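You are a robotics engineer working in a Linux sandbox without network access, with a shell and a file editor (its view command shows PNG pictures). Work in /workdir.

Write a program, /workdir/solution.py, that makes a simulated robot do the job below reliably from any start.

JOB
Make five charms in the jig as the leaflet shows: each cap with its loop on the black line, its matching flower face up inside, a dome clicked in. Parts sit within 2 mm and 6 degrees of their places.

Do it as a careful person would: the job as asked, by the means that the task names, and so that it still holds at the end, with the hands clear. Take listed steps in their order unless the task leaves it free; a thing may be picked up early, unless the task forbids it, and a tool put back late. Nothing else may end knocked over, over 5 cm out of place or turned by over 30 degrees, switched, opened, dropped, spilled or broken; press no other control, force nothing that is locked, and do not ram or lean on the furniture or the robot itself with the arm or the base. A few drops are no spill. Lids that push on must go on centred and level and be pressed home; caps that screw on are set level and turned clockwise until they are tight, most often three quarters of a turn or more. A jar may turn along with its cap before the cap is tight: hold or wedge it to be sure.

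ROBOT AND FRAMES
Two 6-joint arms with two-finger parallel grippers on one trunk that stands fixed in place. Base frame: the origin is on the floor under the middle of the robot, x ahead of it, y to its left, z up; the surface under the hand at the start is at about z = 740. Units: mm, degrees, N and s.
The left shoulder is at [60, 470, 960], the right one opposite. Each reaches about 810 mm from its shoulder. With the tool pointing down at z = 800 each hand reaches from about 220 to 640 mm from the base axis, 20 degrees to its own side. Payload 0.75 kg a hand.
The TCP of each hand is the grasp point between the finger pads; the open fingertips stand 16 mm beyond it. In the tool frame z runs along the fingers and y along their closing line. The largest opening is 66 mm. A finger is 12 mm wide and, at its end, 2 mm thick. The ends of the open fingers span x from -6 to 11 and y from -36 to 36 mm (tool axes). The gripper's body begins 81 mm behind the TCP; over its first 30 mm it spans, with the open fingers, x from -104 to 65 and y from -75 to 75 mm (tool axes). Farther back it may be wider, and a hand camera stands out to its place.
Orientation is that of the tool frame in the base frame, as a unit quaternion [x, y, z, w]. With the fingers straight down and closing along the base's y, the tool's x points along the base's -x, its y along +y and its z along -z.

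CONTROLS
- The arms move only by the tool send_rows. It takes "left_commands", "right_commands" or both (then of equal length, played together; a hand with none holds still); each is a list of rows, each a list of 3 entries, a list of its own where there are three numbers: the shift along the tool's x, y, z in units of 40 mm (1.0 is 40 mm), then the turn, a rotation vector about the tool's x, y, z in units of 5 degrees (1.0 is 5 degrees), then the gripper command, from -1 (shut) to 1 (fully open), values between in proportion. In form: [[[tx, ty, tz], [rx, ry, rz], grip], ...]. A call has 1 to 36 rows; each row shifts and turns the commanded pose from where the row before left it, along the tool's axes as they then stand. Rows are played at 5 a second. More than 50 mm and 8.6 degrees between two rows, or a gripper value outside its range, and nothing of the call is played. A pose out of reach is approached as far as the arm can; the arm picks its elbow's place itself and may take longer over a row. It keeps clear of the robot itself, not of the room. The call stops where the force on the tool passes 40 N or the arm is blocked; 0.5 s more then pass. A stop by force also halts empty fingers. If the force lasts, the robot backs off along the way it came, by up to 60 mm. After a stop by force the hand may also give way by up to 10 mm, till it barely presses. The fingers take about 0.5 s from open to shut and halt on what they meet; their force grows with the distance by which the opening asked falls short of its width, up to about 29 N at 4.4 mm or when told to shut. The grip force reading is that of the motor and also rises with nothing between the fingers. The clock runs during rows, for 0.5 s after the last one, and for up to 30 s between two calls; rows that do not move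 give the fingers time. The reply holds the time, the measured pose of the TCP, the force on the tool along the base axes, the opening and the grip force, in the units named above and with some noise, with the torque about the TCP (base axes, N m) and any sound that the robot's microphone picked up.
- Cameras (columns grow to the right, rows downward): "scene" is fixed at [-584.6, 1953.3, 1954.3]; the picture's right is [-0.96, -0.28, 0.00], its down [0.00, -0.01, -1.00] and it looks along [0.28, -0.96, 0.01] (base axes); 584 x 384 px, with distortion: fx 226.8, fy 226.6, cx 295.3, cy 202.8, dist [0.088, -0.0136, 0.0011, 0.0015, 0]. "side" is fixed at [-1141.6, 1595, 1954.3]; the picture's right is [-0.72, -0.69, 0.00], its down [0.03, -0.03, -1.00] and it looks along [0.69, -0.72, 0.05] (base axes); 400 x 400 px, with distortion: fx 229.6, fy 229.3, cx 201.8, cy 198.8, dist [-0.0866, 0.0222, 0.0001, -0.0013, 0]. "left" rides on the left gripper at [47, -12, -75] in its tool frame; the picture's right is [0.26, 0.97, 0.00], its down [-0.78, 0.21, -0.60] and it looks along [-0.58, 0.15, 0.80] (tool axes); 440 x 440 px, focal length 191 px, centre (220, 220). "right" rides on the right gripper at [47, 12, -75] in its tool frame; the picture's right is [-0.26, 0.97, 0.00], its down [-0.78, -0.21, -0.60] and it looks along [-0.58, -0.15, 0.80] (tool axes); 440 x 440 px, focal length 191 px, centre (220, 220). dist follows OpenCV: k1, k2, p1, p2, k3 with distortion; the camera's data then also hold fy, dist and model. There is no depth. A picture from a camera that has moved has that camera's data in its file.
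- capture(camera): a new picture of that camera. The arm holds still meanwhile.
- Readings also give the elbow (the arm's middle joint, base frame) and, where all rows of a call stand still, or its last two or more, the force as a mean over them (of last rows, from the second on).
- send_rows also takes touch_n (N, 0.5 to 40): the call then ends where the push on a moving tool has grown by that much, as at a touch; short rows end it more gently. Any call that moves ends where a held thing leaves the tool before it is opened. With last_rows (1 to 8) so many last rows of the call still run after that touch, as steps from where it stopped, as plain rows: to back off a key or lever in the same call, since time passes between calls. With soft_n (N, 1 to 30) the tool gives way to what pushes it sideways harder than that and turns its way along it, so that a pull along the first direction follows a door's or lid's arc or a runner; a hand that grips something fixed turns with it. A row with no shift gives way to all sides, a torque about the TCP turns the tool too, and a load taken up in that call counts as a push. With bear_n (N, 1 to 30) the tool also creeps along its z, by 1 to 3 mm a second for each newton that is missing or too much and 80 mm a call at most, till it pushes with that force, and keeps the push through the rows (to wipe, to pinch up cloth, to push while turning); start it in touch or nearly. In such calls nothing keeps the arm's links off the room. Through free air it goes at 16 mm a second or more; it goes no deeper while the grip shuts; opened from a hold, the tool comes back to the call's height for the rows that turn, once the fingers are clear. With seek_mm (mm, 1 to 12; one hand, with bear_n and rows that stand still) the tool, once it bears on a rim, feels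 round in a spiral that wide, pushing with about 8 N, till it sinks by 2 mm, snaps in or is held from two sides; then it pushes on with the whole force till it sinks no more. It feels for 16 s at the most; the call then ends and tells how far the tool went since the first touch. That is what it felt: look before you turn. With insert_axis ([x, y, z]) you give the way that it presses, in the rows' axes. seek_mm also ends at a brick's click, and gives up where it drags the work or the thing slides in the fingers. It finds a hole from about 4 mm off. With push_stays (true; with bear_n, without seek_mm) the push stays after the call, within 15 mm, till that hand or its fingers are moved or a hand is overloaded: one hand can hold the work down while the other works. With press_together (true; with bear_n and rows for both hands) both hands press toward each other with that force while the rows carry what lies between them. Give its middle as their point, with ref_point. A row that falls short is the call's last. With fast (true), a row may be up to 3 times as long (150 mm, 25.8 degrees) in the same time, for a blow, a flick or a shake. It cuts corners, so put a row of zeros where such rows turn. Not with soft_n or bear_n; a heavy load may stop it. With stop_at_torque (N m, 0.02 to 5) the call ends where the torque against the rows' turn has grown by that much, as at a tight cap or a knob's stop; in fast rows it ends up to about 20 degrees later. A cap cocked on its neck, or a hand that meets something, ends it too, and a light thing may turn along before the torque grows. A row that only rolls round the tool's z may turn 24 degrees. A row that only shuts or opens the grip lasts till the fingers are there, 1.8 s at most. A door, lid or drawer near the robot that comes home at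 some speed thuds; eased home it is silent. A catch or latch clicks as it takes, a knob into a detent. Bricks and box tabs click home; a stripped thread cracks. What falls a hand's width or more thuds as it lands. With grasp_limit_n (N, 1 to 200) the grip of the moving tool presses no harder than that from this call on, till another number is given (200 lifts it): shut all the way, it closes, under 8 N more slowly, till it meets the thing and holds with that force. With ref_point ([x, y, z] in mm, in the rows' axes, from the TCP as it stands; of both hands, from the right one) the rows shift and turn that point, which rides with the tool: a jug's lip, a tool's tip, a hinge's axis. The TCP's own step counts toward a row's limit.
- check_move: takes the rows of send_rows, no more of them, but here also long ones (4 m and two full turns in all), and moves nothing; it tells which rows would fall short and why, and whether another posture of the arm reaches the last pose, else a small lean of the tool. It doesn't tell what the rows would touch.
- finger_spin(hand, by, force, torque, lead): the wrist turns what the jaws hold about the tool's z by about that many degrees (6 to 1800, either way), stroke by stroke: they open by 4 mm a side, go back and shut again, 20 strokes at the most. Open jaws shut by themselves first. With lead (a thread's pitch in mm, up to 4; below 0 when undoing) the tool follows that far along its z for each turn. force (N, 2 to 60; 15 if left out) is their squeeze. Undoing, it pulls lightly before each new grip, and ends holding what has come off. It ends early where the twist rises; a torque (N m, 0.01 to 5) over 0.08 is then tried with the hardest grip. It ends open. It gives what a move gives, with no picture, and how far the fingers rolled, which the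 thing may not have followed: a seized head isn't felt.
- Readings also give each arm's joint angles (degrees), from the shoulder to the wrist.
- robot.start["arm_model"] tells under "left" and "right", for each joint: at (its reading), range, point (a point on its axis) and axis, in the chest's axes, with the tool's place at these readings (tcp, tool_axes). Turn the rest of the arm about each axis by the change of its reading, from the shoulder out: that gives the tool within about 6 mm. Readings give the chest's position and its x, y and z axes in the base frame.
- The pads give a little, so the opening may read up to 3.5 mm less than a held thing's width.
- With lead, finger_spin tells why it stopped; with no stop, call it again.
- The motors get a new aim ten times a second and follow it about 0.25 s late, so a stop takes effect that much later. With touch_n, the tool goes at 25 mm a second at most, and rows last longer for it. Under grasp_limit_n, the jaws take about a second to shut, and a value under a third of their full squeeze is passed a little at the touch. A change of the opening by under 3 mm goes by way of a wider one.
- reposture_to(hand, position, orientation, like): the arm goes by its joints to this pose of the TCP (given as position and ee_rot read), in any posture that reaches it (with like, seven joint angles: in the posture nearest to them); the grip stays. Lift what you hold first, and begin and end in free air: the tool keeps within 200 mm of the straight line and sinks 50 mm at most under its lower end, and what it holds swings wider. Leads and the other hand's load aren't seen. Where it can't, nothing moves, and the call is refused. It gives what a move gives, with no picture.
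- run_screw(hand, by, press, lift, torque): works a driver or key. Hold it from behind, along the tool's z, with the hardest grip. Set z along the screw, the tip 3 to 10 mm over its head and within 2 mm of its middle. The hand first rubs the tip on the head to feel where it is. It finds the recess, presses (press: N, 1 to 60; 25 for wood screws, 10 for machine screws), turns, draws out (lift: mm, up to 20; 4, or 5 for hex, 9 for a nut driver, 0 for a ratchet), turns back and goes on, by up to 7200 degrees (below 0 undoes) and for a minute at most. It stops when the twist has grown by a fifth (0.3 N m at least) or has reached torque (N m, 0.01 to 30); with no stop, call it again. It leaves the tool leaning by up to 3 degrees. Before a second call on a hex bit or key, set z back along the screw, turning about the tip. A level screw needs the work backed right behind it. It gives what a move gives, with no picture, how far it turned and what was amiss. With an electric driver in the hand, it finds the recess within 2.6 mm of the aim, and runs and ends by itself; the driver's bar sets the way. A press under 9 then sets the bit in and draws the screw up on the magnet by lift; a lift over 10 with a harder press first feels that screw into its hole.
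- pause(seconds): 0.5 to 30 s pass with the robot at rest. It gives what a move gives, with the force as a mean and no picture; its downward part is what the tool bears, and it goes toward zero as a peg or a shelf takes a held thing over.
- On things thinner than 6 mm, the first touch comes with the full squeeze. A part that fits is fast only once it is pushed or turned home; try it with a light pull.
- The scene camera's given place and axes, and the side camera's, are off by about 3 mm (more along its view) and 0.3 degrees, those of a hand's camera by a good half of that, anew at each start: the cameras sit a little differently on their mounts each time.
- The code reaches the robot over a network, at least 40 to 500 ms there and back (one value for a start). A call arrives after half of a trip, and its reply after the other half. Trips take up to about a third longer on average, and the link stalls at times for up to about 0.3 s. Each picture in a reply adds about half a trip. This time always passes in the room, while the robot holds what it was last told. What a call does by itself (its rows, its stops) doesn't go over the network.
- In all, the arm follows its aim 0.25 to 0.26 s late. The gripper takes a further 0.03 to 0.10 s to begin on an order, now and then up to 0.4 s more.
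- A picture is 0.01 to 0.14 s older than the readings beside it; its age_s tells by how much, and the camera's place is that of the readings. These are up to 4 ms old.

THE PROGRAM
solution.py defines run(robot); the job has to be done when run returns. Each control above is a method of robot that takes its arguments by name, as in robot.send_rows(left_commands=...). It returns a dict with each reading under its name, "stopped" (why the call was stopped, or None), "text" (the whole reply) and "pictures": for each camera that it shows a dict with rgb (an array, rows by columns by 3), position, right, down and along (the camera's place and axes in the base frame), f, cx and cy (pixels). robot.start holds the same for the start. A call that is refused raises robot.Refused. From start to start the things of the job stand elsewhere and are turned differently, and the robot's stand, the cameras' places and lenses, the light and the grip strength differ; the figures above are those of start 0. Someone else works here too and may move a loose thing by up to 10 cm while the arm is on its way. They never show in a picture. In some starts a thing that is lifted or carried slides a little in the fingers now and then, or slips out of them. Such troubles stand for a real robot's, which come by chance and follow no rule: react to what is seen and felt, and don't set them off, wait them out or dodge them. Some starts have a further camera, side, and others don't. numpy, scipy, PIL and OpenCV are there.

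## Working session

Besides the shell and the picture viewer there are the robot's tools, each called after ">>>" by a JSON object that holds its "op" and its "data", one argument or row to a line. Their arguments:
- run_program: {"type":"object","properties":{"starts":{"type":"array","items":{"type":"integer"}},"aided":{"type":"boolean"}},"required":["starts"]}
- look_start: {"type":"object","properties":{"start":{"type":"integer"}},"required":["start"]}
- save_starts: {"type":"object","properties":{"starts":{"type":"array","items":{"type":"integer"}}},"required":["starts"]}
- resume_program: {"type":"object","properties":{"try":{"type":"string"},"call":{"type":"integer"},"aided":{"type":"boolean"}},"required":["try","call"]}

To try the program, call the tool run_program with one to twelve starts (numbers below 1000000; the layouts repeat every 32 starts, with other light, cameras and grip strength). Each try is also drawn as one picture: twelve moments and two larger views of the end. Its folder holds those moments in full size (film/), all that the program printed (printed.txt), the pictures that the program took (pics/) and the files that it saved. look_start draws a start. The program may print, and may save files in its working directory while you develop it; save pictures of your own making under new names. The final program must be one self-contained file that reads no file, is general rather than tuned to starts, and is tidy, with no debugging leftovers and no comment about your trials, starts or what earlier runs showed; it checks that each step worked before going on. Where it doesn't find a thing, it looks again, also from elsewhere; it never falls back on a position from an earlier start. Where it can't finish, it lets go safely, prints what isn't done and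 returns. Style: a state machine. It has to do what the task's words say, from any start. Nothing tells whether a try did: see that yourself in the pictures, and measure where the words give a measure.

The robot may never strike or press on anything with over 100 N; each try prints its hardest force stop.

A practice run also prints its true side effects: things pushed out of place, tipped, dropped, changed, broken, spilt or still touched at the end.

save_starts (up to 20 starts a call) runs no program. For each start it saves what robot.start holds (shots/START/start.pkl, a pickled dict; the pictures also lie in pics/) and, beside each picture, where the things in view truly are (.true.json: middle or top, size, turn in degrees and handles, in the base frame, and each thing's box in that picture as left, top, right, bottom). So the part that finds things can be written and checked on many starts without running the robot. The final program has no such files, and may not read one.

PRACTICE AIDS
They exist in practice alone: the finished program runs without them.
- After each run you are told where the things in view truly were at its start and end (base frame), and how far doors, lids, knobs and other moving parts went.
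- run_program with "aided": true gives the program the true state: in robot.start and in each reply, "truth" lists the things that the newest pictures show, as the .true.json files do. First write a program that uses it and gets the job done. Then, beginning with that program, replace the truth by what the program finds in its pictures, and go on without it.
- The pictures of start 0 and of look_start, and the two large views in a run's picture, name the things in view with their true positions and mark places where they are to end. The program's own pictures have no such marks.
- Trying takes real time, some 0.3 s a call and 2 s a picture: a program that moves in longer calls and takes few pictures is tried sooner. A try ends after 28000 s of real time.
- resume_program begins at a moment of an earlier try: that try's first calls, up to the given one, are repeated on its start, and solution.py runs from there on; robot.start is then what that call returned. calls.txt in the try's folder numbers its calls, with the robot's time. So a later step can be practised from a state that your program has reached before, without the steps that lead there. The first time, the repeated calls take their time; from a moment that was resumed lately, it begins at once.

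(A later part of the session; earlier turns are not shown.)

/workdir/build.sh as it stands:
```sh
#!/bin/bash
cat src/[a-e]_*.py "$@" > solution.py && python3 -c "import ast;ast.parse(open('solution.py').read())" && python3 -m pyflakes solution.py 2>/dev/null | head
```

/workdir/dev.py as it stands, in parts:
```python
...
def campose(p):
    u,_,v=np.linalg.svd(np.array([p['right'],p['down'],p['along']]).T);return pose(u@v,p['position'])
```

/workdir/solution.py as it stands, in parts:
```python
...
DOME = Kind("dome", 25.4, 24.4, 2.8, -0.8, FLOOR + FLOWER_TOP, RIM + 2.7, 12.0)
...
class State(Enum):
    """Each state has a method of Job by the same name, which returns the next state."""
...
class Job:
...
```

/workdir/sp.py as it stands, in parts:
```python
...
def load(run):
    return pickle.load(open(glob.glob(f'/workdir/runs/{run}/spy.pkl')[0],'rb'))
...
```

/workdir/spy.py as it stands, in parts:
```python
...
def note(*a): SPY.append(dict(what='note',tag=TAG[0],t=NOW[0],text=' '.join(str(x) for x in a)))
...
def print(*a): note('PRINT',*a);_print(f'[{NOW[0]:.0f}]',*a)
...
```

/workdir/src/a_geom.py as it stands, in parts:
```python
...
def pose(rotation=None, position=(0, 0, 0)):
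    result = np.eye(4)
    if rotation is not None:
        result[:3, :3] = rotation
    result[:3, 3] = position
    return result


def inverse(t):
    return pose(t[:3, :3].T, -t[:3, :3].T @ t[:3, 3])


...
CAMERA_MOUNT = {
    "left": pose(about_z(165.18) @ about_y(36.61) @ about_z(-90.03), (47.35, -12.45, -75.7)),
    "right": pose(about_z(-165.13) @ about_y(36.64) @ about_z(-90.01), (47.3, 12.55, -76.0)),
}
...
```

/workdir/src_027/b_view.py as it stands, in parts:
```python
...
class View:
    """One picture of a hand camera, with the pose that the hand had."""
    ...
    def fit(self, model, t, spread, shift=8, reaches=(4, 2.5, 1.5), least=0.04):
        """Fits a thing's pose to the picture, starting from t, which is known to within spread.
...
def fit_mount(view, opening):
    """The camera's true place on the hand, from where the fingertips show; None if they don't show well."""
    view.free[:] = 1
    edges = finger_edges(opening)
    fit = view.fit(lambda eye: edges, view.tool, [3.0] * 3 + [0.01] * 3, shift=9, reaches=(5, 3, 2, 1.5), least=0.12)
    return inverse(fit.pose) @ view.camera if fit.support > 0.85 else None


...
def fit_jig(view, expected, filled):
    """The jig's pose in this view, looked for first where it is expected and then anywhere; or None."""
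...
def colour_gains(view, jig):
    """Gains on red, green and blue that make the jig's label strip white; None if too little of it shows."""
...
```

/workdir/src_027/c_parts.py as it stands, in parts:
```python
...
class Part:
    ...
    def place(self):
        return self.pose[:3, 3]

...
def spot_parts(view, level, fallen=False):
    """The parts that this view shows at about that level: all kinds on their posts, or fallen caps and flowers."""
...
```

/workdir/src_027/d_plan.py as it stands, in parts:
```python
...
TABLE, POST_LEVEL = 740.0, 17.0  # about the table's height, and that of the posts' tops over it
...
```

```bash
cd /workdir; sed -n 205,250p src/e_task.py; cat dev.py; cat t_sp2.py; cat t_sp.py; cat ed.py; cat sp.py | head -60; cat hook_slip.py; ls runs | awk -F_ '{print $1}' | uniq -c | tr '\n' ' '; ls runs/*/spy.pkl | wc -l
```

```text
    def surfaces_at(self, point):
        """The planes on which a part may have fallen near point: the table, the board, and the jig if that is near."""
        planes = [pose(None, (*point[:2], self.post_level(point) - depth)) for depth in (POST_LEVEL, POST_HEIGHT)]
        on_jig = self.jig @ pose(None, carry(inverse(self.jig), point) * (1, 1, 0))
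        return planes, [on_jig] if jig_distance(self.jig, point) < 100 else []

    def is_loose(self, part):
        pocket = self.pocket_at(part.place)
        if pocket is not None and (pocket in self.filled or part.merit < 0.22):
            return False
        if part.kind is DOME and part.merit < SURE_GLASS and any(flat_distance(part.place, post) < 15 for post in self.posts):
            return False
        return -15 < part.place[2] - TABLE < 60 and part.place[0] < FAR_EDGE

    def note_parts(self, view, level=None, on_jig=False):
        """Remembers the loose parts that this view shows, and returns them: those on posts, or fallen ones at a level."""
        parts = spot_parts(view if on_jig else past_jig(view, self.jig), level or TABLE + POST_LEVEL, level is not None)
        parts = [part for part in parts if self.is_loose(part) and self.on_jig(part.place) == on_jig]
        for part in parts:
            part.rays = next((other.rays for other in self.sightings if flat_distance(other.place, part.place) < 22), [])
            self.triangulate(part, view)
            part.rays.append((self.arm, self.arm.q, carry(inverse(view.tool), [view.camera[:3, 3], part.place])))
            self.forget(part.place)
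            self.sightings.append(part)
        for part in parts:
            part.footing = -POST_HEIGHT if part.kind is DOME else self.footing_of(part)
        return parts

    def triangulate(self, part, view):
        """One view tells a part's distance only by its size; this corrects it by the same arm's earlier views."""
        ray, total, weight = unit(part.place - view.camera[:3, 3]), 0.0, 1.0
        for q, ends in (sighting[1:] for sighting in part.rays if sighting[0] is self.arm):
            eye, point = carry(self.calibration.tool(self.arm.side, q), ends)
            slope, miss = np.cross(unit(point - eye), [ray, part.place - eye]) / (0.2 + 0.003 * norm(point - eye))
            farther = np.clip(-(slope @ miss) / (slope @ slope + 1e-9), -7, 7)
            if norm(miss + farther * slope) < 3:
                total, weight = total + farther * (slope @ slope), weight + slope @ slope
        part.pose = shifted(part.pose, ray * total / weight)

    def forget(self, place):
        self.sightings = [other for other in self.sightings if flat_distance(other.place, place) > 22]

    def wanted(self, part):
        """Whether this is a part for the step at hand. A cap that holds its flower is spotted as a flower."""
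        kind = FLOWER if self.kind is CAP and self.charm.flower else self.kind
import pickle,glob,json,sys,time
for _f in sorted(glob.glob('/workdir/src/[a-e]_*.py')): exec(compile(open(_f).read(),_f,'exec'))
np.set_printoptions(precision=2,suppress=True,linewidth=170)
def show(view,pts=(),scale=2,box=None,mask=False,gamma=1):
    img=np.clip(view.rgb,0,255).copy()
    if gamma!=1: img=255*(img/255)**gamma
    if mask: img[view.free==0]=img[view.free==0]*.6+np.array([60,0,60])
    im=cv2.resize(img.astype('u1')[...,::-1],None,fx=scale,fy=scale,interpolation=cv2.INTER_CUBIC).copy()
    for uv,col in pts:
        for u,v in np.clip(uv,-999,999): cv2.circle(im,(int((u+.5)*scale*16),int((v+.5)*scale*16)),12,col,-1,cv2.LINE_AA,4)
    if box is not None:
        w=round((box[2]-box[0])*scale);h=round((box[3]-box[1])*scale)
        im=cv2.warpAffine(im,np.float32([[1,0,-int(box[0]*scale)],[0,1,-int(box[1]*scale)]]),(w,h))
    return im
def label(im,t): cv2.putText(im,str(t),(2,12),0,.4,(0,255,255),1);return im
def grid(ims,cols):
    ims=ims+[0*ims[0]]*(-len(ims)%cols)
    return np.vstack([np.hstack(ims[i:i+cols]) for i in range(0,len(ims),cols)])
def campose(p):
    u,_,v=np.linalg.svd(np.array([p['right'],p['down'],p['along']]).T);return pose(u@v,p['position'])
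from sp import *
import collections
R=pickle.load(open('sp_res.pkl','rb'));kind,col,low=sys.argv[1],eval(sys.argv[2]),eval(sys.argv[3])
miss=collections.defaultdict(list)
for o,f in R:
    for x in o:
        if x[0]==kind and x[1]==col and x[2]==low and not x[3]: miss[x[4]].append(x[5])
print({k[5:]:len(v) for k,v in miss.items()});ims=[]
for d,ts in miss.items():
    L=pickle.load(open(d+'/spy.pkl','rb'))
    for t in sorted(set(ts))[::max(1,len(set(ts))//4)][:4]:
        l=[l for l in L if l['what']=='look' and l['t']==t][0];v=view_of(l)
        J=[x for m in L if m['what']=='look' and m['t']<=t and m['truth'] and m['jig'] is not None for x in [(m['jig'][:3,3]-np.array(y[1])-(0,0,10)) for y in m['truth'] if 'jig' in y[0]] if norm(x)<22][-1]
        ps=spot_parts(v,757+J[2])+spot_parts(v,740+J[2])
        for x in l['truth']:
            if not (('dome' in x[0]) if kind=='dome' else COLOURS[col] in x[0] and 'cap' in x[0]): continue
            p=np.array(x[1])+J
            if x[1][2]>763 or any(flat_distance(q.place,p)<16 for q in ps) or not v.sees(v.project(p+ring(19,0,12))).all() or unit(v.camera[:3,3]-p)[2]<.65 or norm(v.camera[:3,3]-p)>230: continue
            u=v.project(p);r=191*26/norm(v.camera[:3,3]-p)*1.1
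            ims.append(label(cv2.resize(show(v,[],4,(u[0]-r,u[1]-r,u[0]+r,u[1]+r)),(150,150)),f"{d[14:]} {t:.0f} d{norm(v.camera[:3,3]-p):.0f}"))
cv2.imwrite('v/a.png',grid(ims[:32],8))
from sp import *
from multiprocessing import Pool
import collections
if len(sys.argv)>2: exec(open(sys.argv[2]).read())
def one(d):
    L=pickle.load(open(d+'/spy.pkl','rb'));out=[];fp=[];off=None;orig=None
    D=[np.array(x[1]) for l in L if l['what']=='look' for x in l['truth'] or [] if 'dome' in x[0] and x[1][2]==761]
    for n,l in enumerate([l for l in L if l['what']=='look']):
        if l['tag'] not in('approach','search') or not l['truth']: continue
        J=[x for x in l['truth'] if 'jig' in x[0]]
        if J and l['jig'] is not None:
            o=l['jig'][:3,3]-np.array(J[0][1])-(0,0,10)
            if norm(o)<22: off=o
        if off is None: continue
        v=view_of(l);T=[x for x in l['truth'] if 'jig' not in x[0]]
        low=[x for x in T if x[1][2]<747]
        ps=spot_parts(v,757+off[2])
        if low: ps+=spot_parts(v,740+off[2])
        for x in T:
            p=np.array(x[1])+off;k=CAP if 'cap' in x[0] else FLOWER if 'disc' in x[0] else DOME
            if x[1][2]>763 or x[3]>10 or not v.sees(v.project(p+ring(19,0,12))).all() or unit(v.camera[:3,3]-p)[2]<.65 or norm(v.camera[:3,3]-p)>230: continue
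            if jig_distance(l['jig'],p)<30: continue
            col=None if k is DOME else COLOURS.index(x[0].split()[0])
            out.append((k.name,col,x[1][2]<752,any(q.kind is k and q.colour==col and flat_distance(q.place,p)<16 for q in ps),d,l['t']))
        for q in ps:
            if q.kind is DOME and -15<q.place[2]-740<60 and not any(flat_distance(q.place,x+off)<20 for x in D): fp.append((d[5:],round(l['t']),'dome',q.place.round(0),round(q.merit,2)))
            if q.kind is not DOME and not any(COLOURS[q.colour] in x[0] and flat_distance(q.place,np.array(x[1])+off)<22 for x in T) and -15<q.place[2]-740<60 and jig_distance(l['jig'],q.place)>3: fp.append((d[5:],round(l['t']),q.kind.name,COLOURS[q.colour],q.place.round(0),round(q.merit,2)))
    return out,fp
if __name__=='__main__':
    R=Pool(2).map(one,sorted(glob.glob(f'runs/{sys.argv[1]}_start*')));c=collections.defaultdict(list)
    for o,f in R:
        for x in o: c[x[0],-1 if x[1] is None else x[1],x[2]].append(x[3])
    print(' '.join(f"{k[0]}{k[1]}{'low' if k[2] else ''}:{sum(v)}/{len(v)}" for k,v in sorted(c.items())))
    F=sum((f for o,f in R),[]);print(len(F),'false');[print(x) for x in F[:30]]
    pickle.dump(R,open('sp_res.pkl','wb'))
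def sub(path,a,b,n=1):
    s=open(path).read();assert s.count(a)>=1,(path,a);open(path,'w').write(s.replace(a,b) if n==0 else s.replace(a,b,n))
def between(path,a,b):
    s=open(path).read();i=s.index(a);return s[i:s.index(b,i)] if b else s[i:]
def span(path,a,b,new): sub(path,between(path,a,b),new)
G,V,C,A,P,T=('src/'+n+'.py' for n in 'a_geom b_view c_parts d_arm d_plan e_task'.split())
from dev import *
def load(run):
    return pickle.load(open(glob.glob(f'/workdir/runs/{run}/spy.pkl')[0],'rb'))
def view_of(l):
    rgb=cv2.imdecode(l['rgb'],1)
    return View(dict(rgb=rgb,f=l.get('f',191.0),cx=220,cy=220),l['tool'],l['mount'],l['w'],l['gains'])
def looks(L,t0=0,t1=1e9,tag=None): return [l for l in L if l['what']=='look' and t0<=l['t']<=t1 and (tag is None or l['tag']==tag)]
def rows(L,t0=0,t1=1e9,tag=None): return [l for l in L if l['what']=='rows' and t0<=l['t']<=t1 and (tag is None or l['tag']==tag)]


# ---- development: lets parts fall on the way
MOST_SETBACKS=5
_carryH=Job.carry;PLAN={}
def _carryH1(j):
    if not PLAN:
        PLAN['rng']=rng=np.random.default_rng(int(abs(j.robot.start['left_position'][0])*10))
        for kind,n in (('cap',1),('flower',2),('dome',2)):
            for k in rng.choice(5,n,replace=False): PLAN[int(k),kind]=True
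    rng=PLAN['rng']
    if PLAN.pop((j.pocket,j.kind.name),False):
        TAG[0]='drop';arm=j.arm;here=arm.tip;seat=j.seat()[:3,3];d=flat_distance(here,seat)
        s=rng.uniform(6,16)/d if rng.random()<.4 else rng.uniform(0,1.05)
        p=here+s*(seat-here);p[2]=max(j.safe_level,here[2]) if s*d>16 else here[2]
        j.go(within_reach(arm.side,shifted(arm.tool,p-here),585.))
        arm.set_grip(FULL_OPENING);arm.set_grip(0)
        raise Setback(f'DROP {arm.tip.round(0)}')
    return _carryH(j)
Job.carry=_carryH1
      1 003       1 004       1 005       1 006       1 007       1 009       3 010       1 011       1 012       1 013       1 014       3 015      12 016       1 017       2 018      12 019      12 020      10 021      10 022      10 023      12 024      12 025      12 026      12 027 108
```

```bash
cd /workdir; cat src/b_view.py; sed -n 105,145p runs/027_start14966/calls.txt | tr '\n' ';'
```

```text
# ---------------------------------------------------------------------------- pictures and edge fitting

@dataclass
class Edges:
    """Points on a thing's edges. Going along direction, the colour rises by contrast toward the right."""
    points: np.ndarray
    directions: np.ndarray
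    contrast: np.ndarray

    def __add__(self, other):
        return Edges(*(np.vstack([a, b]) for a, b in zip(vars(self).values(), vars(other).values())))

    def __getitem__(self, keep):
        return Edges(*(a[keep] for a in vars(self).values()))


NO_EDGES = Edges(*np.zeros((3, 0, 3)))
BRIGHTER, DARKER = np.ones(3), -np.ones(3)


def edges_through(points, directions, contrast):
    return Edges(points, unit(directions), np.tile(contrast / np.abs(contrast).sum(), (len(points), 1)))


def line(a, b, count, contrast):
    a, b = np.array(a, float), np.array(b, float)
    return edges_through(a + (np.arange(count)[:, None] + 0.5) / count * (b - a), np.tile(b - a, (count, 1)), contrast)


def ring(radius, z=0.0, count=36, start=0.0, end=360.0):
    angles = np.radians(start + (np.arange(count) + 0.5) / count * (end - start))
    return np.c_[radius * np.cos(angles), radius * np.sin(angles), np.full(count, z)]


def arc(centre, radius, count, contrast, start=0.0, end=360.0):
    """An edge round centre; contrast is the outside's colour less the inside's."""
    spokes = ring(radius, 0.0, count, start, end)
    return edges_through(spokes + centre, np.cross((0, 0, 1), spokes), contrast)


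def rectangle(x0, x1, y0, y1, spacing, contrast):
    corners = [(x0, y0, 0), (x1, y0, 0), (x1, y1, 0), (x0, y1, 0), (x0, y0, 0)]
    return sum((line(a, b, max(1, round(norm(np.subtract(a, b)) / spacing)), contrast)
                for a, b in zip(corners, corners[1:])), NO_EDGES)


def finger_edges(opening):
    """The outline of the two fingertips, in the tool frame."""
    result = NO_EDGES
    for s in (-1, 1):
        def at(x, y, z):
            return x, s * (opening / 2 + y), z
        for a, b, count in ((at(7.8, 0, 15.63), at(-0.1, 0, 15.63), 6),
                            (at(-2.3, 0.27, 12.63), at(-11.5, 2.7, -14.37), 14),
                            (at(11.9, 10.39, -2.37), at(9.5, 1.99, 12.63), 14)):
            result += line(*(a, b)[::s], count, BRIGHTER)
    return result


FINGER_BLOCKS = (  # corners of convex blocks that cover a finger; y counts outward from its inner face
    [(9.2, 0, 15.8), (9.2, 0.6, 15.8), (-1.5, 0, 15.8), (-28, 6.5, -62), (-28, 28, -62), (16.5, 3.5, -28), (16.5, 26, -28)],
    [(16.5, 3.5, -28), (16.5, 26, -28), (23, 4, -35), (23, 28, -35), (25, 5, -48), (25, 30, -48),
     (19, 6, -70), (19, 36, -70), (-20, 6, -62), (-20, 30, -62)],
)


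@dataclass
class Fit:
    pose: np.ndarray
    support: float  # share of the visible edge points that lie on an edge of the picture
    count: int  # how many do
    covariance: np.ndarray


class View:
    """One picture of a hand camera, with the pose that the hand had."""

    def __init__(self, picture, tool, mount, opening, gains):
        self.rgb = np.asarray(picture["rgb"], np.float32) * gains.astype(np.float32)
        self.shade = np.log(self.rgb.mean(-1) + 10)
        self.focal = picture["f"]
        self.centre = np.array([picture["cx"], picture["cy"]]) - 0.5
        self.tool, self.mount = tool, mount
        self.free = np.zeros(self.rgb.shape[:2], np.uint8)
        self.free[3:-12, 3:-3] = 1
        for block, s in itertools.product(FINGER_BLOCKS, (-1, 1)):
            self.hide(carry(tool, (np.array(block, float) + (0, opening / 2, 0)) * (1, s, 1)))

    @property
    def camera(self):
        return self.tool @ self.mount

    def eye(self, t):
        """The camera's place in the frame t."""
        return carry(inverse(t), self.camera[:3, 3])

    def project(self, points):
        p = carry(inverse(self.camera), points)
        return self.centre + self.focal * p[..., :2] / np.maximum(p[..., 2:], 1.0)

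    def on_level(self, pixels, z):
        """Where the rays through these pixels meet the level z."""
        pixels, camera = np.asarray(pixels, float), self.camera
        rays = np.concatenate([(pixels - self.centre) / self.focal, np.ones_like(pixels[..., :1])], -1) @ camera[:3, :3].T
        return camera[:3, 3] + rays * (z - camera[2, 3]) / np.minimum(rays[..., 2:], -1e-3)

    def hide(self, points):
        """Marks what lies behind the hull of these points as not to be seen."""
        points = points[carry(inverse(self.camera), points)[:, 2] > 5]
        if len(points):
            hull = cv2.convexHull(self.project(points).round().astype(np.int32))
            self.free = self.free.copy()
            cv2.fillConvexPoly(self.free, hull, 0)
            cv2.polylines(self.free, [hull], True, 0, 3)

    @staticmethod
    def _sample(image, pixels, how):
        flat = pixels.reshape(-1, 2).astype(np.float32)
        grid = np.resize(flat, (len(flat) // 1024 + 1, 1024, 2))
        values = cv2.remap(image, grid, None, how, borderMode=cv2.BORDER_REPLICATE)
        return values.reshape(-1, *image.shape[2:])[:len(flat)].reshape(*pixels.shape[:-1], *image.shape[2:])

    def colours(self, pixels):
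        return self._sample(self.rgb, pixels, cv2.INTER_LINEAR)

    def shades(self, pixels):
        return self._sample(self.shade, pixels, cv2.INTER_LINEAR)

    def spots(self, pixels):
        """How much whiter these pixels are than everything a few pixels round them."""
        return self._sample(self._spots, pixels, cv2.INTER_NEAREST)

    @cached_property
    def _spots(self):
        white, rim = np.log(self.rgb.min(-1) + 10), np.zeros((13, 13), np.uint8)
        return white - cv2.dilate(white, cv2.circle(rim, (6, 6), 6, 1))

    def colours_at(self, points):
        return self.colours(self.project(points))

    def sees(self, pixels):
        return self._sample(self.free, pixels, cv2.INTER_NEAREST) > 0

    def lay(self, edges, t):
        """The pixels of a thing's edge points, and the edges' normals there."""
        pixels = self.project(carry(t, edges.points))
        along = unit(self.project(carry(t, edges.points + 0.1 * edges.directions)) - pixels)
        return pixels, along[:, ::-1] * (-1, 1)

    def best_shift(self, edges, pixels, normals, reach):
        """The shift in the picture at which the edges as a whole meet most contrast."""
        steps = np.arange(-reach, reach + 0.1, 1.0 if reach <= 12 else 2.0)
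        shifts = np.array(list(itertools.product(steps, steps)))
        at = pixels + shifts[:, None]
        outer, inner = self.colours(at + 1.5 * normals), self.colours(at - 1.5 * normals)
        rise = ((outer - inner) * edges.contrast).sum(-1) / ((outer + inner).mean(-1) / 2 + 10)
        return shifts[np.argmax((np.clip(rise, -0.25, 0.25) * self.sees(at)).sum(1))]

    def find_edges(self, edges, pixels, normals, reach, least):
        """How far along each normal the picture's edge lies, and whether there is one."""
        steps = np.arange(-reach - 1.5, reach + 1.51, 0.5)
        at = pixels[:, None] + steps[:, None] * normals[:, None]
        profile = sum(self.colours(at + k * (normals[:, ::-1] * (1, -1))[:, None]) for k in (-0.8, 0, 0.8)) / 3
        level = np.einsum("nmc,nc->nm", profile, edges.contrast)
        rise, steps = (level[:, 4:] - level[:, :-4]) / (profile.mean((1, 2))[:, None] + 10), steps[2:-2]
        peak = np.zeros_like(rise)
        peak[:, 1:-1] = (rise[:, 1:-1] >= rise[:, :-2]) & (rise[:, 1:-1] >= rise[:, 2:])
        merit = peak * rise * np.exp(-0.25 * (steps / reach) ** 2)
        rows, best = np.arange(len(rise)), np.clip(np.argmax(merit, 1), 1, len(steps) - 2)
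        before, top, after = (rise[rows, best + k] for k in (-1, 0, 1))
        offset = steps[best] + np.clip(0.25 * (before - after) / np.minimum(before - 2 * top + after, -1e-9), -0.5, 0.5)
        return offset, (merit[rows, best] > 0) & (top > least)

    def fit(self, model, t, spread, shift=8, reaches=(4, 2.5, 1.5), least=0.04):
        """Fits a thing's pose to the picture, starting from t, which is known to within spread.

        model gives the edges that face the camera, from the camera's place in the thing's frame.
        """
        start, prior = t, np.diag(1 / np.square(spread))
        for reach in ([0] if shift else []) + list(reaches):
            edges = model(self.eye(t))
            pixels, normals = self.lay(edges, t)
            visible = self.sees(pixels + 1.5 * normals) & self.sees(pixels - 1.5 * normals)
            if visible.sum() < 8:
                return Fit(start, 0.0, 0, np.linalg.inv(prior))
            edges, pixels, normals = edges[visible], pixels[visible], normals[visible]
            if reach:
                offset, found = self.find_edges(edges, pixels, normals, reach, least)
            else:
                offset, found = normals @ self.best_shift(edges, pixels, normals, shift), np.ones(len(pixels), bool)
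            target, scale = pixels + offset[:, None] * normals, max(0.4, reach / 3) if reach else 50.0
            for _ in range(3):
                local = inverse(self.camera) @ t
                p = carry(local, edges.points)
                misfit = ((self.centre + self.focal * p[:, :2] / p[:, 2:] - target) * normals).sum(1)
                slope = self.focal / p[:, 2:] * np.c_[normals, -(normals * p[:, :2]).sum(1) / p[:, 2]] @ local[:3, :3]
                slope = np.c_[slope, np.radians(np.cross(edges.points, slope))]
                weighted = slope.T * (found / (1 + (misfit / scale) ** 2))
                information = weighted @ slope + prior
                t = varied(t, -np.linalg.solve(information, weighted @ misfit + prior @ difference(start, t)))
        good = found & (np.abs(misfit) < 0.9)
        return Fit(t, float(good.mean()), int(good.sum()), np.linalg.inv(information))


def fit_mount(view, opening):
    """The camera's true place on the hand, from where the fingertips show; None if they don't show well."""
    view.free[:] = 1
    edges = finger_edges(opening)
    fit = view.fit(lambda eye: edges, view.tool, [3.0] * 3 + [0.01] * 3, shift=9, reaches=(5, 3, 2, 1.5), least=0.12)
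    return inverse(fit.pose) @ view.camera if fit.support > 0.85 else None


# ---------------------------------------------------------------------------- the jig

JIG_HALF = np.array([140.0, 36.0])  # its frame: middle of the top face, x toward pocket 5, y toward the lines
PITCH, POCKET_Y, POCKET_RADIUS, POCKET_DEPTH, LABEL_Y = 52.0, 2.0, 16.7, 4.2, -26.4
LABEL_RGB = np.array([[200, 45, 55], [240, 195, 45], [50, 95, 190], [50, 160, 80], [135, 65, 180]], float)
WHITE_RGB, WOOD_RGB = np.array([235.0, 232.0, 222.0]), np.array([215.0, 160.0, 110.0])
HUES = np.array([355.0, 45.0, 218.0, 135.0, 277.0])
JIG_TOP = 769.0  # about


def pocket_x(pocket):
    return (pocket - 2) * PITCH


def past_jig(view, jig):
    """The view for things that lie lower than the jig's top, which may hide them."""
    view, outline = copy.copy(view), rectangle(-140, 140, -36, 36, 6, BRIGHTER).points
    view.hide(carry(jig, np.vstack([outline, outline - (0, 0, 10)])))
    return view


def jig_edges(filled=()):
    result = rectangle(-140, 140, -36, 36, 9, np.array([-1, 0, 0.8])) + rectangle(-135, 135, -33.95, -18.8, 4.5, WOOD_RGB - WHITE_RGB)
    for pocket in range(5):
        x, rise = pocket_x(pocket), WHITE_RGB - LABEL_RGB[pocket]
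        result += arc((x + 11.75, LABEL_Y, 0), 6.73, 6, rise, -70, 70) + arc((x - 11.75, LABEL_Y, 0), 6.73, 6, rise, 110, 250)
        mark = rectangle(x - 1.02, x + 1.02, 19.7, 34.75, 2.5, BRIGHTER)
        result += mark[mark.points[:, 1] > 28] if pocket in filled else mark + arc((x, POCKET_Y, 0), POCKET_RADIUS, 20, BRIGHTER)
    return result


def colour_masks(rgb, least_saturation):
    """For each of the five colours, the pixels that have it."""
    hue, saturation, value = np.moveaxis(cv2.cvtColor(np.ascontiguousarray(rgb, np.float32), cv2.COLOR_RGB2HSV), -1, 0)
    widths, floors = (17, 9, 24, 38, 30), least_saturation + np.array([0.17, 0.27, 0.05, 0.0, 0.0])
    return [(np.abs(wrap(hue - h)) < w) & (saturation > s) & (value > 28) for h, w, s in zip(HUES, widths, floors)]


def guess_jig(view):
    """Rough poses of the jig, the likeliest first, from its row of coloured labels."""
    spots = []
    for pocket, mask in enumerate(colour_masks(cv2.GaussianBlur(view.rgb, (0, 0), 0.8), 0.28)):
        for contour in cv2.findContours(mask.astype(np.uint8) & view.free, cv2.RETR_EXTERNAL, cv2.CHAIN_APPROX_NONE)[0]:
            outline = view.on_level(contour[:, 0], JIG_TOP)[:, :2].astype(np.float32)
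            moments = cv2.moments(cv2.convexHull(outline))
            if len(contour) > 10 and 110 < moments["m00"] < 900:
                spots.append((pocket, np.array([moments["m10"], moments["m01"]]) / moments["m00"]))
    guesses = {}
    for (i, a), (j, b) in itertools.combinations(spots, 2):
        if i == j or not 0.8 < norm(b - a) / abs(j - i) / PITCH < 1.25:
            continue
        step = (b - a) / (j - i)
        members = tuple(n for n, (k, c) in enumerate(spots) if norm(a + (k - i) * step - c) < 7)
        pockets, places = np.array([spots[n][0] for n in members]), np.array([spots[n][1] for n in members])
        step, middle = np.polyfit(pockets - 2, places, 1)
        eye = view.camera[:3, 3]
        label = eye + (np.r_[middle, JIG_TOP] - eye) * PITCH / norm(step)
        guesses[members] = pose(about_z(bearing(step)), label) @ pose(None, (0, -LABEL_Y, 0))
    return [guesses[members] for members in sorted(guesses, key=len, reverse=True)[:3]]


def labels_match(view, jig):
    """Whether the labels that show have their colours. By its edges alone the jig also fits one pocket farther on."""
    def hue(rgb):
        return unit(np.log(rgb + 10) - np.log(rgb + 10).mean(-1, keepdims=True))
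    pockets = np.repeat(np.arange(5), 2)
    pixels = view.project(carry(jig, [(pocket_x(pocket) + dx, LABEL_Y, 0) for pocket in range(5) for dx in (-11, 11)]))
    right = np.argmax(hue(view.colours(pixels)) @ hue(LABEL_RGB).T, 1) == pockets
    return right[view.sees(pixels)].sum() >= view.sees(pixels).sum() / 2


def fit_jig(view, expected, filled):
    """The jig's pose in this view, looked for first where it is expected and then anywhere; or None."""
    edges = jig_edges(filled)
    crosswise = edges[np.abs(edges.directions[:, 1]) > 0.6]  # the long edges fit even if it has slid lengthwise

    def settled(t, reaches):
        fit = view.fit(lambda eye: edges, t, np.r_[[20.0] * 3, [6.0] * 3], 8, reaches)
        across = view.fit(lambda eye: crosswise, fit.pose, np.full(6, 0.01), 0, (1.5,))
        enough = fit.count > 45 and across.support > 0.64 or across.count > 20 and across.support > 0.9
        return fit if enough and fit.support > 0.5 and labels_match(view, fit.pose) else None

    first = None if expected is None else settled(expected, (5, 3, 2, 1.5, 1.5))
    if first and first.support > 0.82:
        return first
    for guess in guess_jig(view):
        fits = [settled(guess @ pose(turn((roll, 0, 0))), (8, 6, 4, 3, 2, 1.5, 1.5)) for roll in (0, -8, 8)]
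        if any(fits):
            return max(filter(None, fits + [first]), key=lambda fit: fit.count)
    return first


def colour_gains(view, jig):
    """Gains on red, green and blue that make the jig's label strip white; None if too little of it shows."""
    pixels = view.project(carry(jig, [(x + dx, LABEL_Y + dy, 0) for x in (-78, -26, 26, 78)
                                      for dx in (-2, 0, 2) for dy in (-3, 0, 3)]))
    colours = view.colours(pixels)[view.sees(pixels)]
    if len(colours) < 9:
        return None
    gains = np.median(WHITE_RGB / colours, 0)
    return gains / gains.mean()

105 191.2 s capture;106 193.5 s send_rows;107 194.8 s send_rows;108 196.7 s send_rows;109 198.0 s send_rows;110 199.3 s send_rows;111 201.4 s send_rows;112 203.8 s send_rows;113 204.8 s reposture_to;114 206.9 s send_rows;115 207.1 s capture;116 210.1 s send_rows;117 210.2 s capture;118 215.1 s send_rows;119 215.3 s capture;120 220.1 s send_rows;121 220.3 s capture;122 225.1 s send_rows;123 225.3 s capture;124 230.2 s send_rows;125 230.4 s capture;126 232.3 s send_rows;127 232.5 s capture;128 234.6 s send_rows;129 236.4 s send_rows;130 237.7 s send_rows;131 238.9 s send_rows;132 240.2 s send_rows;133 242.4 s send_rows;134 245.0 s send_rows;135 246.0 s reposture_to;136 248.0 s send_rows;137 248.2 s capture;138 251.2 s send_rows;139 251.4 s capture;140 256.2 s send_rows;141 256.4 s capture;142 261.3 s send_rows;143 261.5 s capture;144 266.3 s send_rows;145 266.5 s capture;
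```

```bash
cd /workdir; cat runs/027_start14966/pics/091_right.json | head -50; python - <<'E'
import cv2,numpy as np,glob
fs=[f for f in sorted(glob.glob('runs/027_start14966/pics/*.png')) if 3<=int(f.split('/')[-1][:3])<=111]
ims=[]
for f in fs:
    im=cv2.imread(f); im=cv2.resize(im,(330,330),interpolation=cv2.INTER_AREA)
    cv2.putText(im,f.split('/')[-1],(5,20),0,0.6,(0,255,255),2); ims.append(im)
while len(ims)%6: ims.append(np.zeros_like(ims[0]))
cv2.imwrite('/tmp/z.png',np.vstack([np.hstack(ims[i:i+6]) for i in range(0,len(ims),6)]))
E
```

```text
{"position": [506.1, -114.2, 833.2], "right": [-0.3251, 0.942, 0.0831], "down": [0.4145, 0.0631, 0.9079], "along": [0.85, 0.3296, -0.411], "f": 191.0, "cx": 220.0, "cy": 220.0, "age_s": 0.045}
```

View /tmp/z.png

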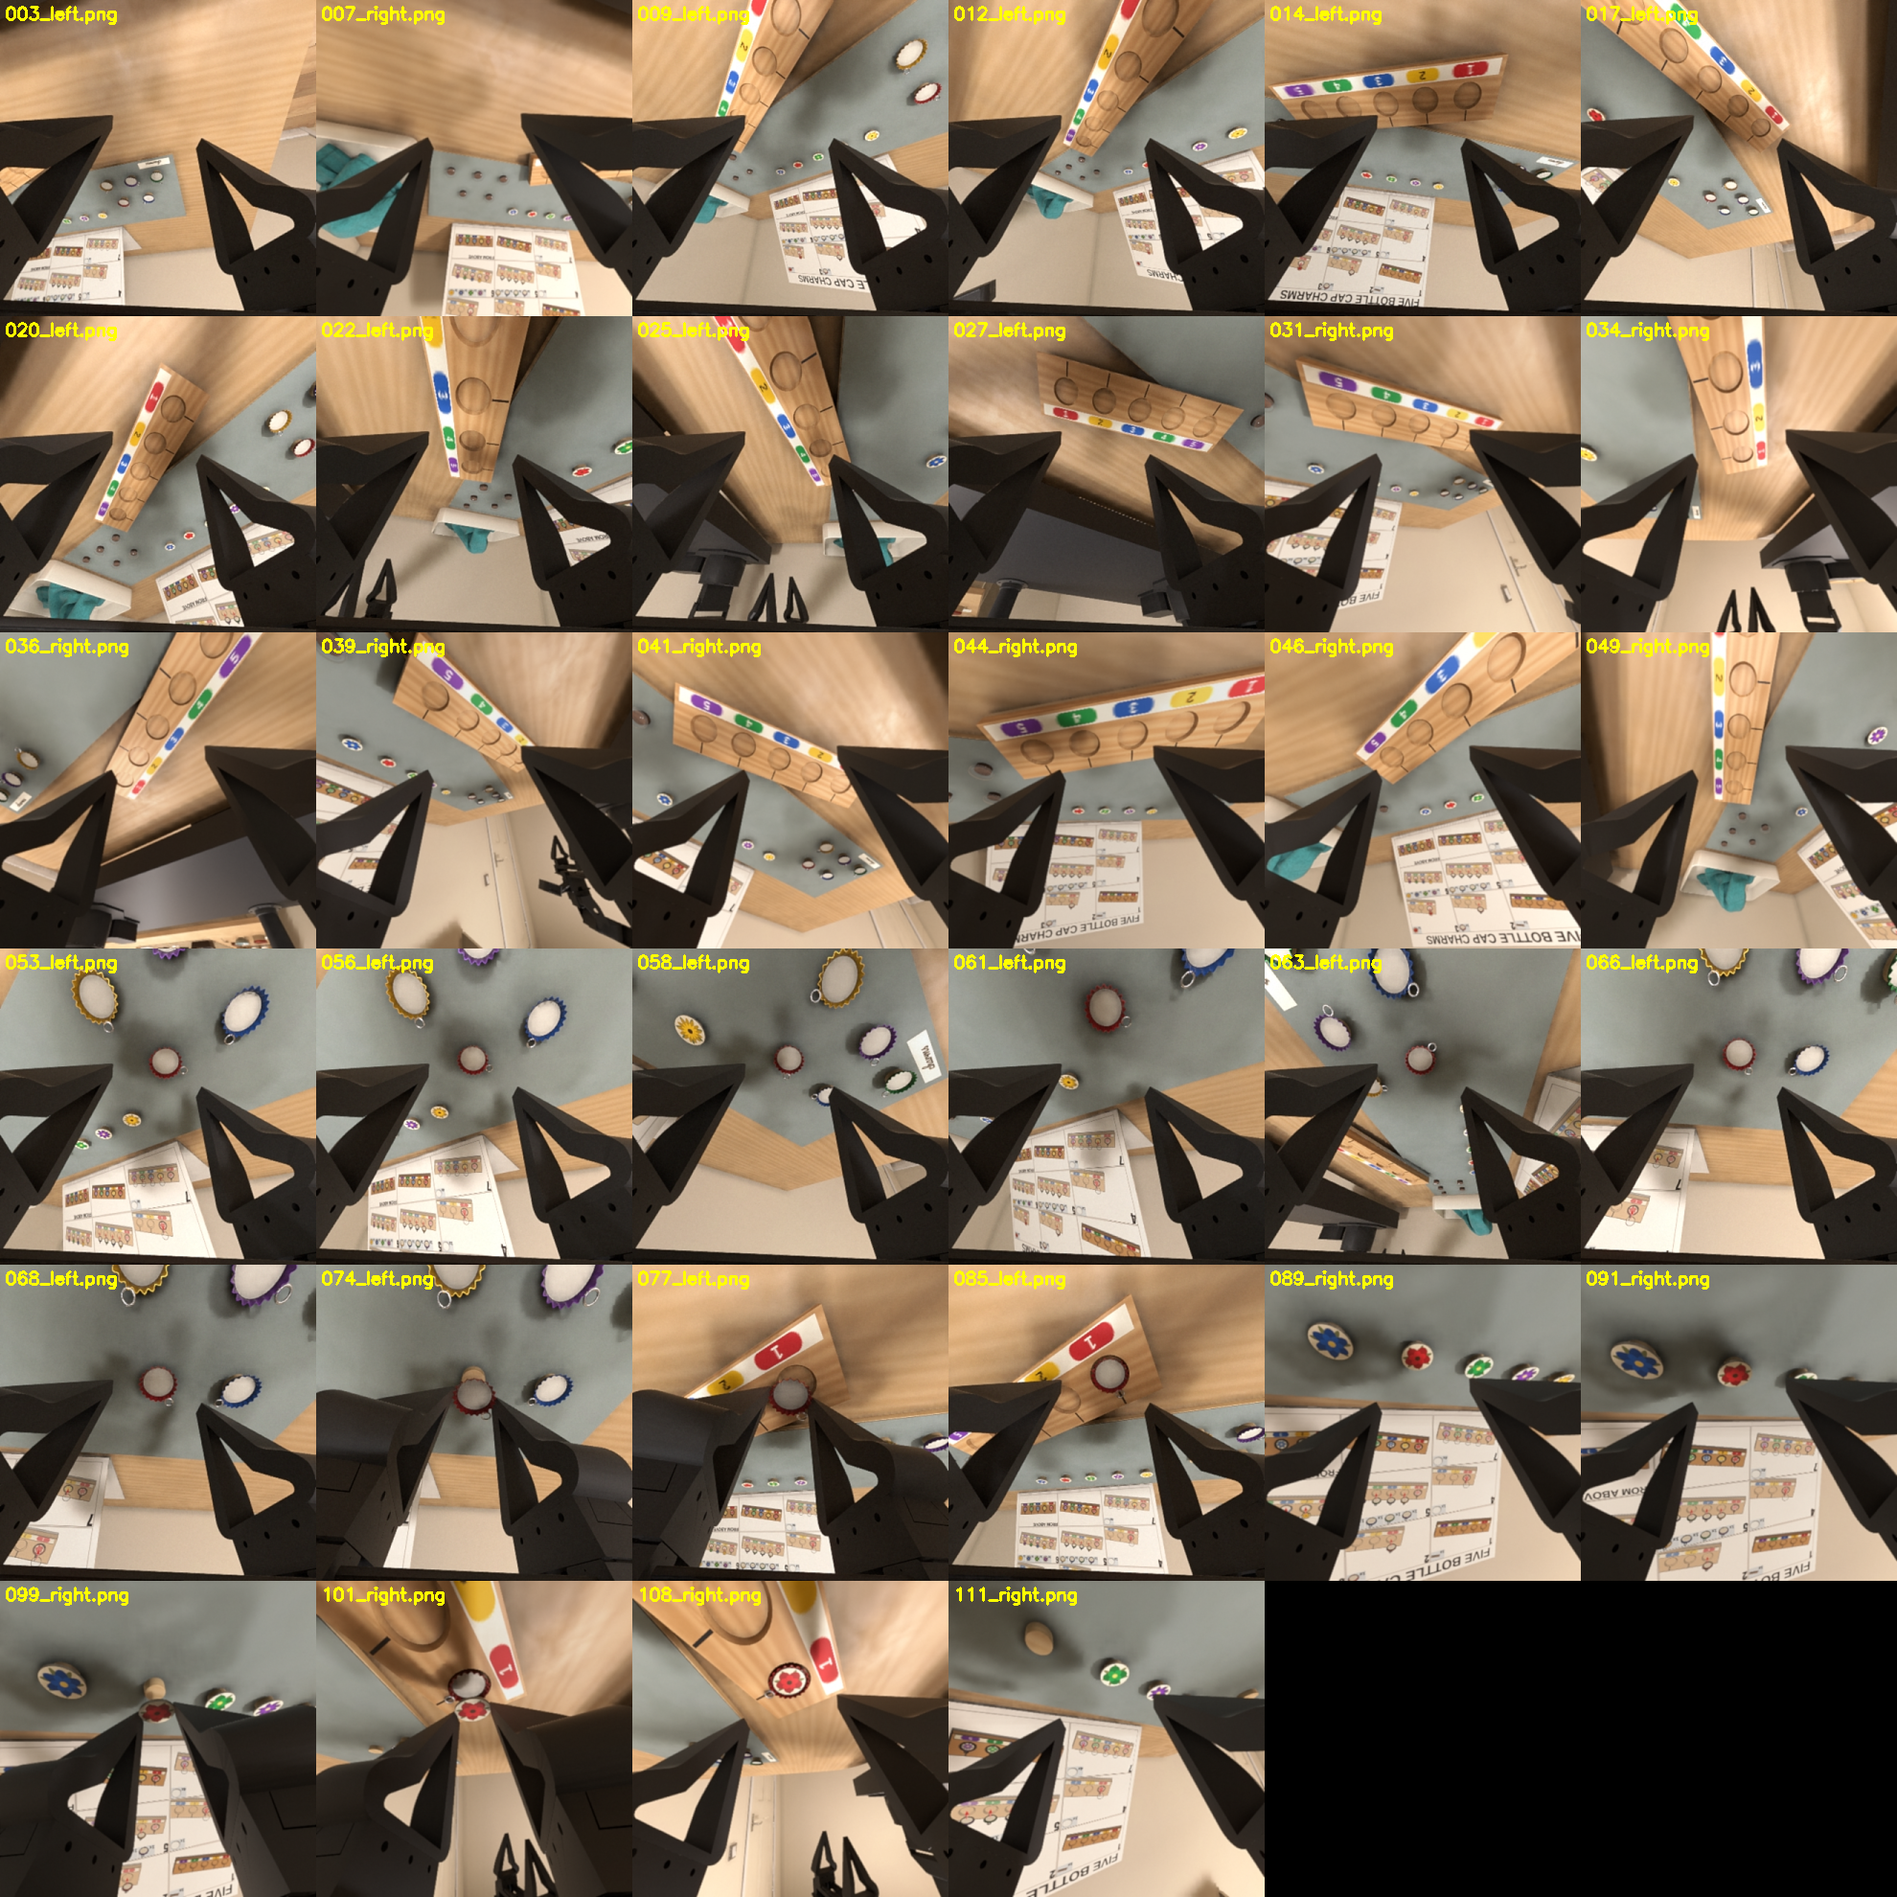

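```bash
cd /workdir; cat > t_ph.py <<'E'
from dev import *
def raw_view(f,w=66.0):
    p=json.load(open(f[:-4]+'.json'));side=f[:-4].split('_')[-1]
    tool=campose(p)@inverse(CAMERA_MOUNT[side]);p['rgb']=cv2.imread(f)[...,::-1]
    v=View(p,tool,CAMERA_MOUNT[side],w,np.ones(3));m=fit_mount(View(p,tool,CAMERA_MOUNT[side],w,np.ones(3)),w)
    return View(p,tool,m if m is not None else CAMERA_MOUNT[side],w,GAINS.get(side,np.ones(3)))
GAINS={}
if __name__=='__main__':
    d='runs/027_start14966/pics/'
    for side,n in (('left','020'),('right','044')):
        v=raw_view(d+f'{n}_{side}.png');fit=fit_jig(v,None,[]);GAINS[side]=colour_gains(v,fit.pose);print(side,GAINS[side],fit.pose[:3,3])
    for f in sorted(glob.glob(d+'*.png')):
        n=int(f.split('/')[-1][:3])
        if not 9<=n<=117: continue
        v=raw_view(f)
        print(f[-13:],[(p.kind.name,p.colour,p.place.round(0).tolist(),round(p.merit,2)) for p in spot_parts(v,TABLE+POST_LEVEL)])
E
python t_ph.py
```

```text
left [0.98 0.99 1.03] [373.62 -42.65 772.08]
right [0.97 1.   1.03] [377.81 -40.6  766.49]
/009_left.png [('cap', 0, [540.0, 174.0, 758.0], 0.45), ('flower', 0, [581.0, -95.0, 759.0], 0.71), ('cap', 1, [468.0, 160.0, 760.0], 0.51), ('flower', 1, [581.0, 88.0, 761.0], 0.65), ('flower', 3, [581.0, -33.0, 760.0], 0.23)]
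/012_left.png [('flower', 1, [584.0, 86.0, 760.0], 0.76), ('flower', 4, [584.0, 26.0, 760.0], 0.44)]
/014_left.png []
/017_left.png [('cap', 0, [541.0, 176.0, 754.0], 0.15), ('flower', 1, [580.0, 86.0, 758.0], 0.62)]
/020_left.png [('cap', 0, [541.0, 174.0, 754.0], 0.39), ('flower', 0, [578.0, -96.0, 759.0], 0.87), ('cap', 1, [469.0, 161.0, 754.0], 0.38)]
/022_left.png []
/025_left.png []
/027_left.png [('dome', None, [461.0, -228.0, 758.0], 1.08)]
031_right.png []
034_right.png []
036_right.png [('cap', 1, [464.0, 168.0, 749.0], 0.3), ('cap', 4, [461.0, 225.0, 752.0], 0.09)]
039_right.png [('flower', 0, [579.0, -82.0, 759.0], 0.46), ('flower', 2, [581.0, -142.0, 761.0], 0.53), ('dome', None, [473.0, -216.0, 756.0], 1.18)]
041_right.png [('cap', 1, [463.0, 166.0, 752.0], 0.18), ('flower', 2, [596.0, -144.0, 756.0], 0.32), ('flower', 4, [581.0, 39.0, 759.0], 0.28), ('dome', None, [476.0, -214.0, 763.0], 1.0)]
044_right.png []
046_right.png []
049_right.png [('flower', 2, [591.0, -144.0, 760.0], 0.31), ('flower', 4, [578.0, 37.0, 761.0], 0.54)]
/053_left.png [('cap', 0, [535.0, 178.0, 758.0], 0.62), ('cap', 1, [465.0, 163.0, 756.0], 0.85), ('flower', 1, [577.0, 94.0, 760.0], 1.1), ('cap', 2, [537.0, 247.0, 758.0], 0.5)]
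/056_left.png [('cap', 0, [535.0, 178.0, 758.0], 0.52), ('cap', 1, [464.0, 164.0, 756.0], 0.77), ('flower', 1, [577.0, 94.0, 761.0], 1.12), ('cap', 2, [536.0, 247.0, 759.0], 0.5)]
/058_left.png [('cap', 0, [535.0, 178.0, 758.0], 0.53), ('cap', 1, [464.0, 164.0, 757.0], 0.83), ('flower', 1, [577.0, 92.0, 760.0], 1.33), ('cap', 3, [467.0, 289.0, 757.0], 0.24), ('cap', 4, [466.0, 227.0, 757.0], 0.37)]
/061_left.png [('cap', 0, [536.0, 178.0, 758.0], 0.77), ('flower', 1, [578.0, 94.0, 760.0], 0.96)]
/063_left.png [('cap', 0, [535.0, 177.0, 757.0], 0.62), ('cap', 2, [536.0, 247.0, 757.0], 0.43), ('cap', 4, [466.0, 226.0, 756.0], 0.33)]
/066_left.png [('cap', 0, [535.0, 178.0, 758.0], 0.59), ('cap', 2, [536.0, 248.0, 757.0], 0.39), ('cap', 4, [466.0, 227.0, 756.0], 0.13)]
/068_left.png [('cap', 0, [535.0, 177.0, 758.0], 0.62), ('cap', 2, [536.0, 247.0, 758.0], 0.43), ('cap', 4, [466.0, 227.0, 756.0], 0.14)]
/074_left.png [('cap', 2, [537.0, 246.0, 756.0], 0.43), ('cap', 4, [467.0, 225.0, 755.0], 0.15)]
/077_left.png []
/085_left.png [('cap', 0, [345.0, 56.0, 766.0], 0.56)]
089_right.png [('flower', 0, [581.0, -86.0, 758.0], 1.23), ('flower', 2, [583.0, -145.0, 760.0], 0.68), ('flower', 3, [579.0, -27.0, 756.0], 0.43)]
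091_right.png [('flower', 0, [581.0, -86.0, 758.0], 1.14), ('flower', 2, [583.0, -145.0, 760.0], 0.66)]
099_right.png [('flower', 2, [580.0, -145.0, 762.0], 0.62)]
101_right.png []
108_right.png [('flower', 0, [347.0, 59.0, 762.0], 0.5)]
111_right.png [('flower', 3, [580.0, -27.0, 757.0], 0.7)]
115_right.png [('flower', 2, [583.0, -144.0, 761.0], 0.5), ('flower', 3, [577.0, -27.0, 758.0], 0.55)]
117_right.png [('flower', 2, [583.0, -144.0, 761.0], 0.52), ('flower', 3, [578.0, -26.0, 757.0], 0.58)]
```

```bash
cd /workdir; cp solution.py solution_027.py; cat > hook_stop.py <<'E'


# ---- development: logs sightings, ends after the first dome is held
_np0=Job.note_parts
def _np1(j,*a,**k):
    r=_np0(j,*a,**k);note('   parts',[(p.kind.name,p.colour,p.place.round(0).tolist(),round(p.merit,2)) for p in r]);return r
Job.note_parts=_np1
_sd0=Job.stray_dome
def _sd1(j,p):
    r=_sd0(j,p);note('   stray dome',None if r is None else (r.place,r.merit,r.footing));return r
Job.stray_dome=_sd1
_c0=Job.carry
def _c1(j):
    if j.kind is DOME: j.held=None;return State.DONE
    return _c0(j)
Job.carry=_c1
E
./build.sh spy.py hook_stop.py
```

```text
(no output)
```

>>> {"op": "run_program", "data": {
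  "starts": [14966],
  "aided": true
}}

```text
start 14966: the program ran to its end; ended at 160 s after 91 calls; force stops 0; side effects: charm dome0 is still touched; picture: runs/028_start14966/film.png
truly, at the start (base frame, mm): charm jig middle [377.0, -37.0, 757.0], turned -71.0 degrees; red charm cap middle [538.0, 182.0, 760.0], turned -55.0 degrees; red flower disc middle [580.0, -85.0, 758.0], turned 90.0 degrees; yellow charm cap middle [468.0, 164.0, 760.0], turned -110.0 degrees; yellow flower disc middle [580.0, 95.0, 758.0], turned 160.0 degrees; blue charm cap middle [537.0, 248.0, 760.0], turned -140.0 degrees; blue flower disc middle [580.0, -145.0, 758.0], turned -130.0 degrees; green flower disc middle [580.0, -25.0, 758.0], turned -60.0 degrees; purple charm cap middle [467.0, 230.0, 760.0], turned -30.0 degrees; purple flower disc middle [580.0, 35.0, 758.0], turned 10.0 degrees; glass dome middle [465.0, -215.0, 761.0], turned 90.0 degrees; charms project board middle [540.0, -25.0, 748.0], turned -90.0 degrees
truly, at the end (base frame, mm): charm jig middle [377.0, -37.0, 757.0], turned -71.0 degrees; red charm cap middle [349.0, 62.0, 765.0], turned -72.0 degrees; red flower disc middle [346.0, 61.0, 764.0], turned 153.0 degrees; yellow charm cap middle [468.0, 164.0, 760.0], turned -110.0 degrees; yellow flower disc middle [580.0, 95.0, 758.0], turned 160.0 degrees; blue flower disc middle [580.0, -145.0, 758.0], turned -130.0 degrees; green flower disc middle [580.0, -25.0, 758.0], turned -60.0 degrees; purple charm cap middle [467.0, 230.0, 760.0], turned -30.0 degrees; purple flower disc middle [580.0, 35.0, 758.0], turned 10.0 degrees; glass dome middle [468.0, -214.0, 788.0], turned 90.0 degrees; glass dome middle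 [465.0, -277.0, 761.0], turned 90.0 degrees; glass dome middle [535.0, -230.0, 761.0], turned 90.0 degrees; glass dome middle [535.0, -300.0, 761.0], turned 90.0 degrees; charms project board middle [540.0, -25.0, 748.0], turned -90.0 degrees; shirt basket middle [550.0, -524.0, 765.0], turned -180.0 degrees; teal t-shirt middle [560.0, -528.0, 776.0], its own corners (two of the hem, then the upper outer ends) [[555.0, -449.0, 745.0], [563.0, -521.0, 745.0], [461.0, -577.0, 745.0], [636.0, -473.0, 745.0]], the middle of its top edge [536.0, -612.0, 749.0], 20% lying open
[160] Not done: the dome of the red charm; the cap of the yellow charm; the cap of the blue charm; the cap of the green charm; the cap of the purple charm; the flower of the yellow charm; the flower of the blue charm; the flower of the green charm; the flower of the purple charm; the dome of the yellow charm; the dome of the blue charm; the dome of the green charm; the dome of the purple charm.
sim 159.8 real 224 cpu 11 calls 60 looks 31
```

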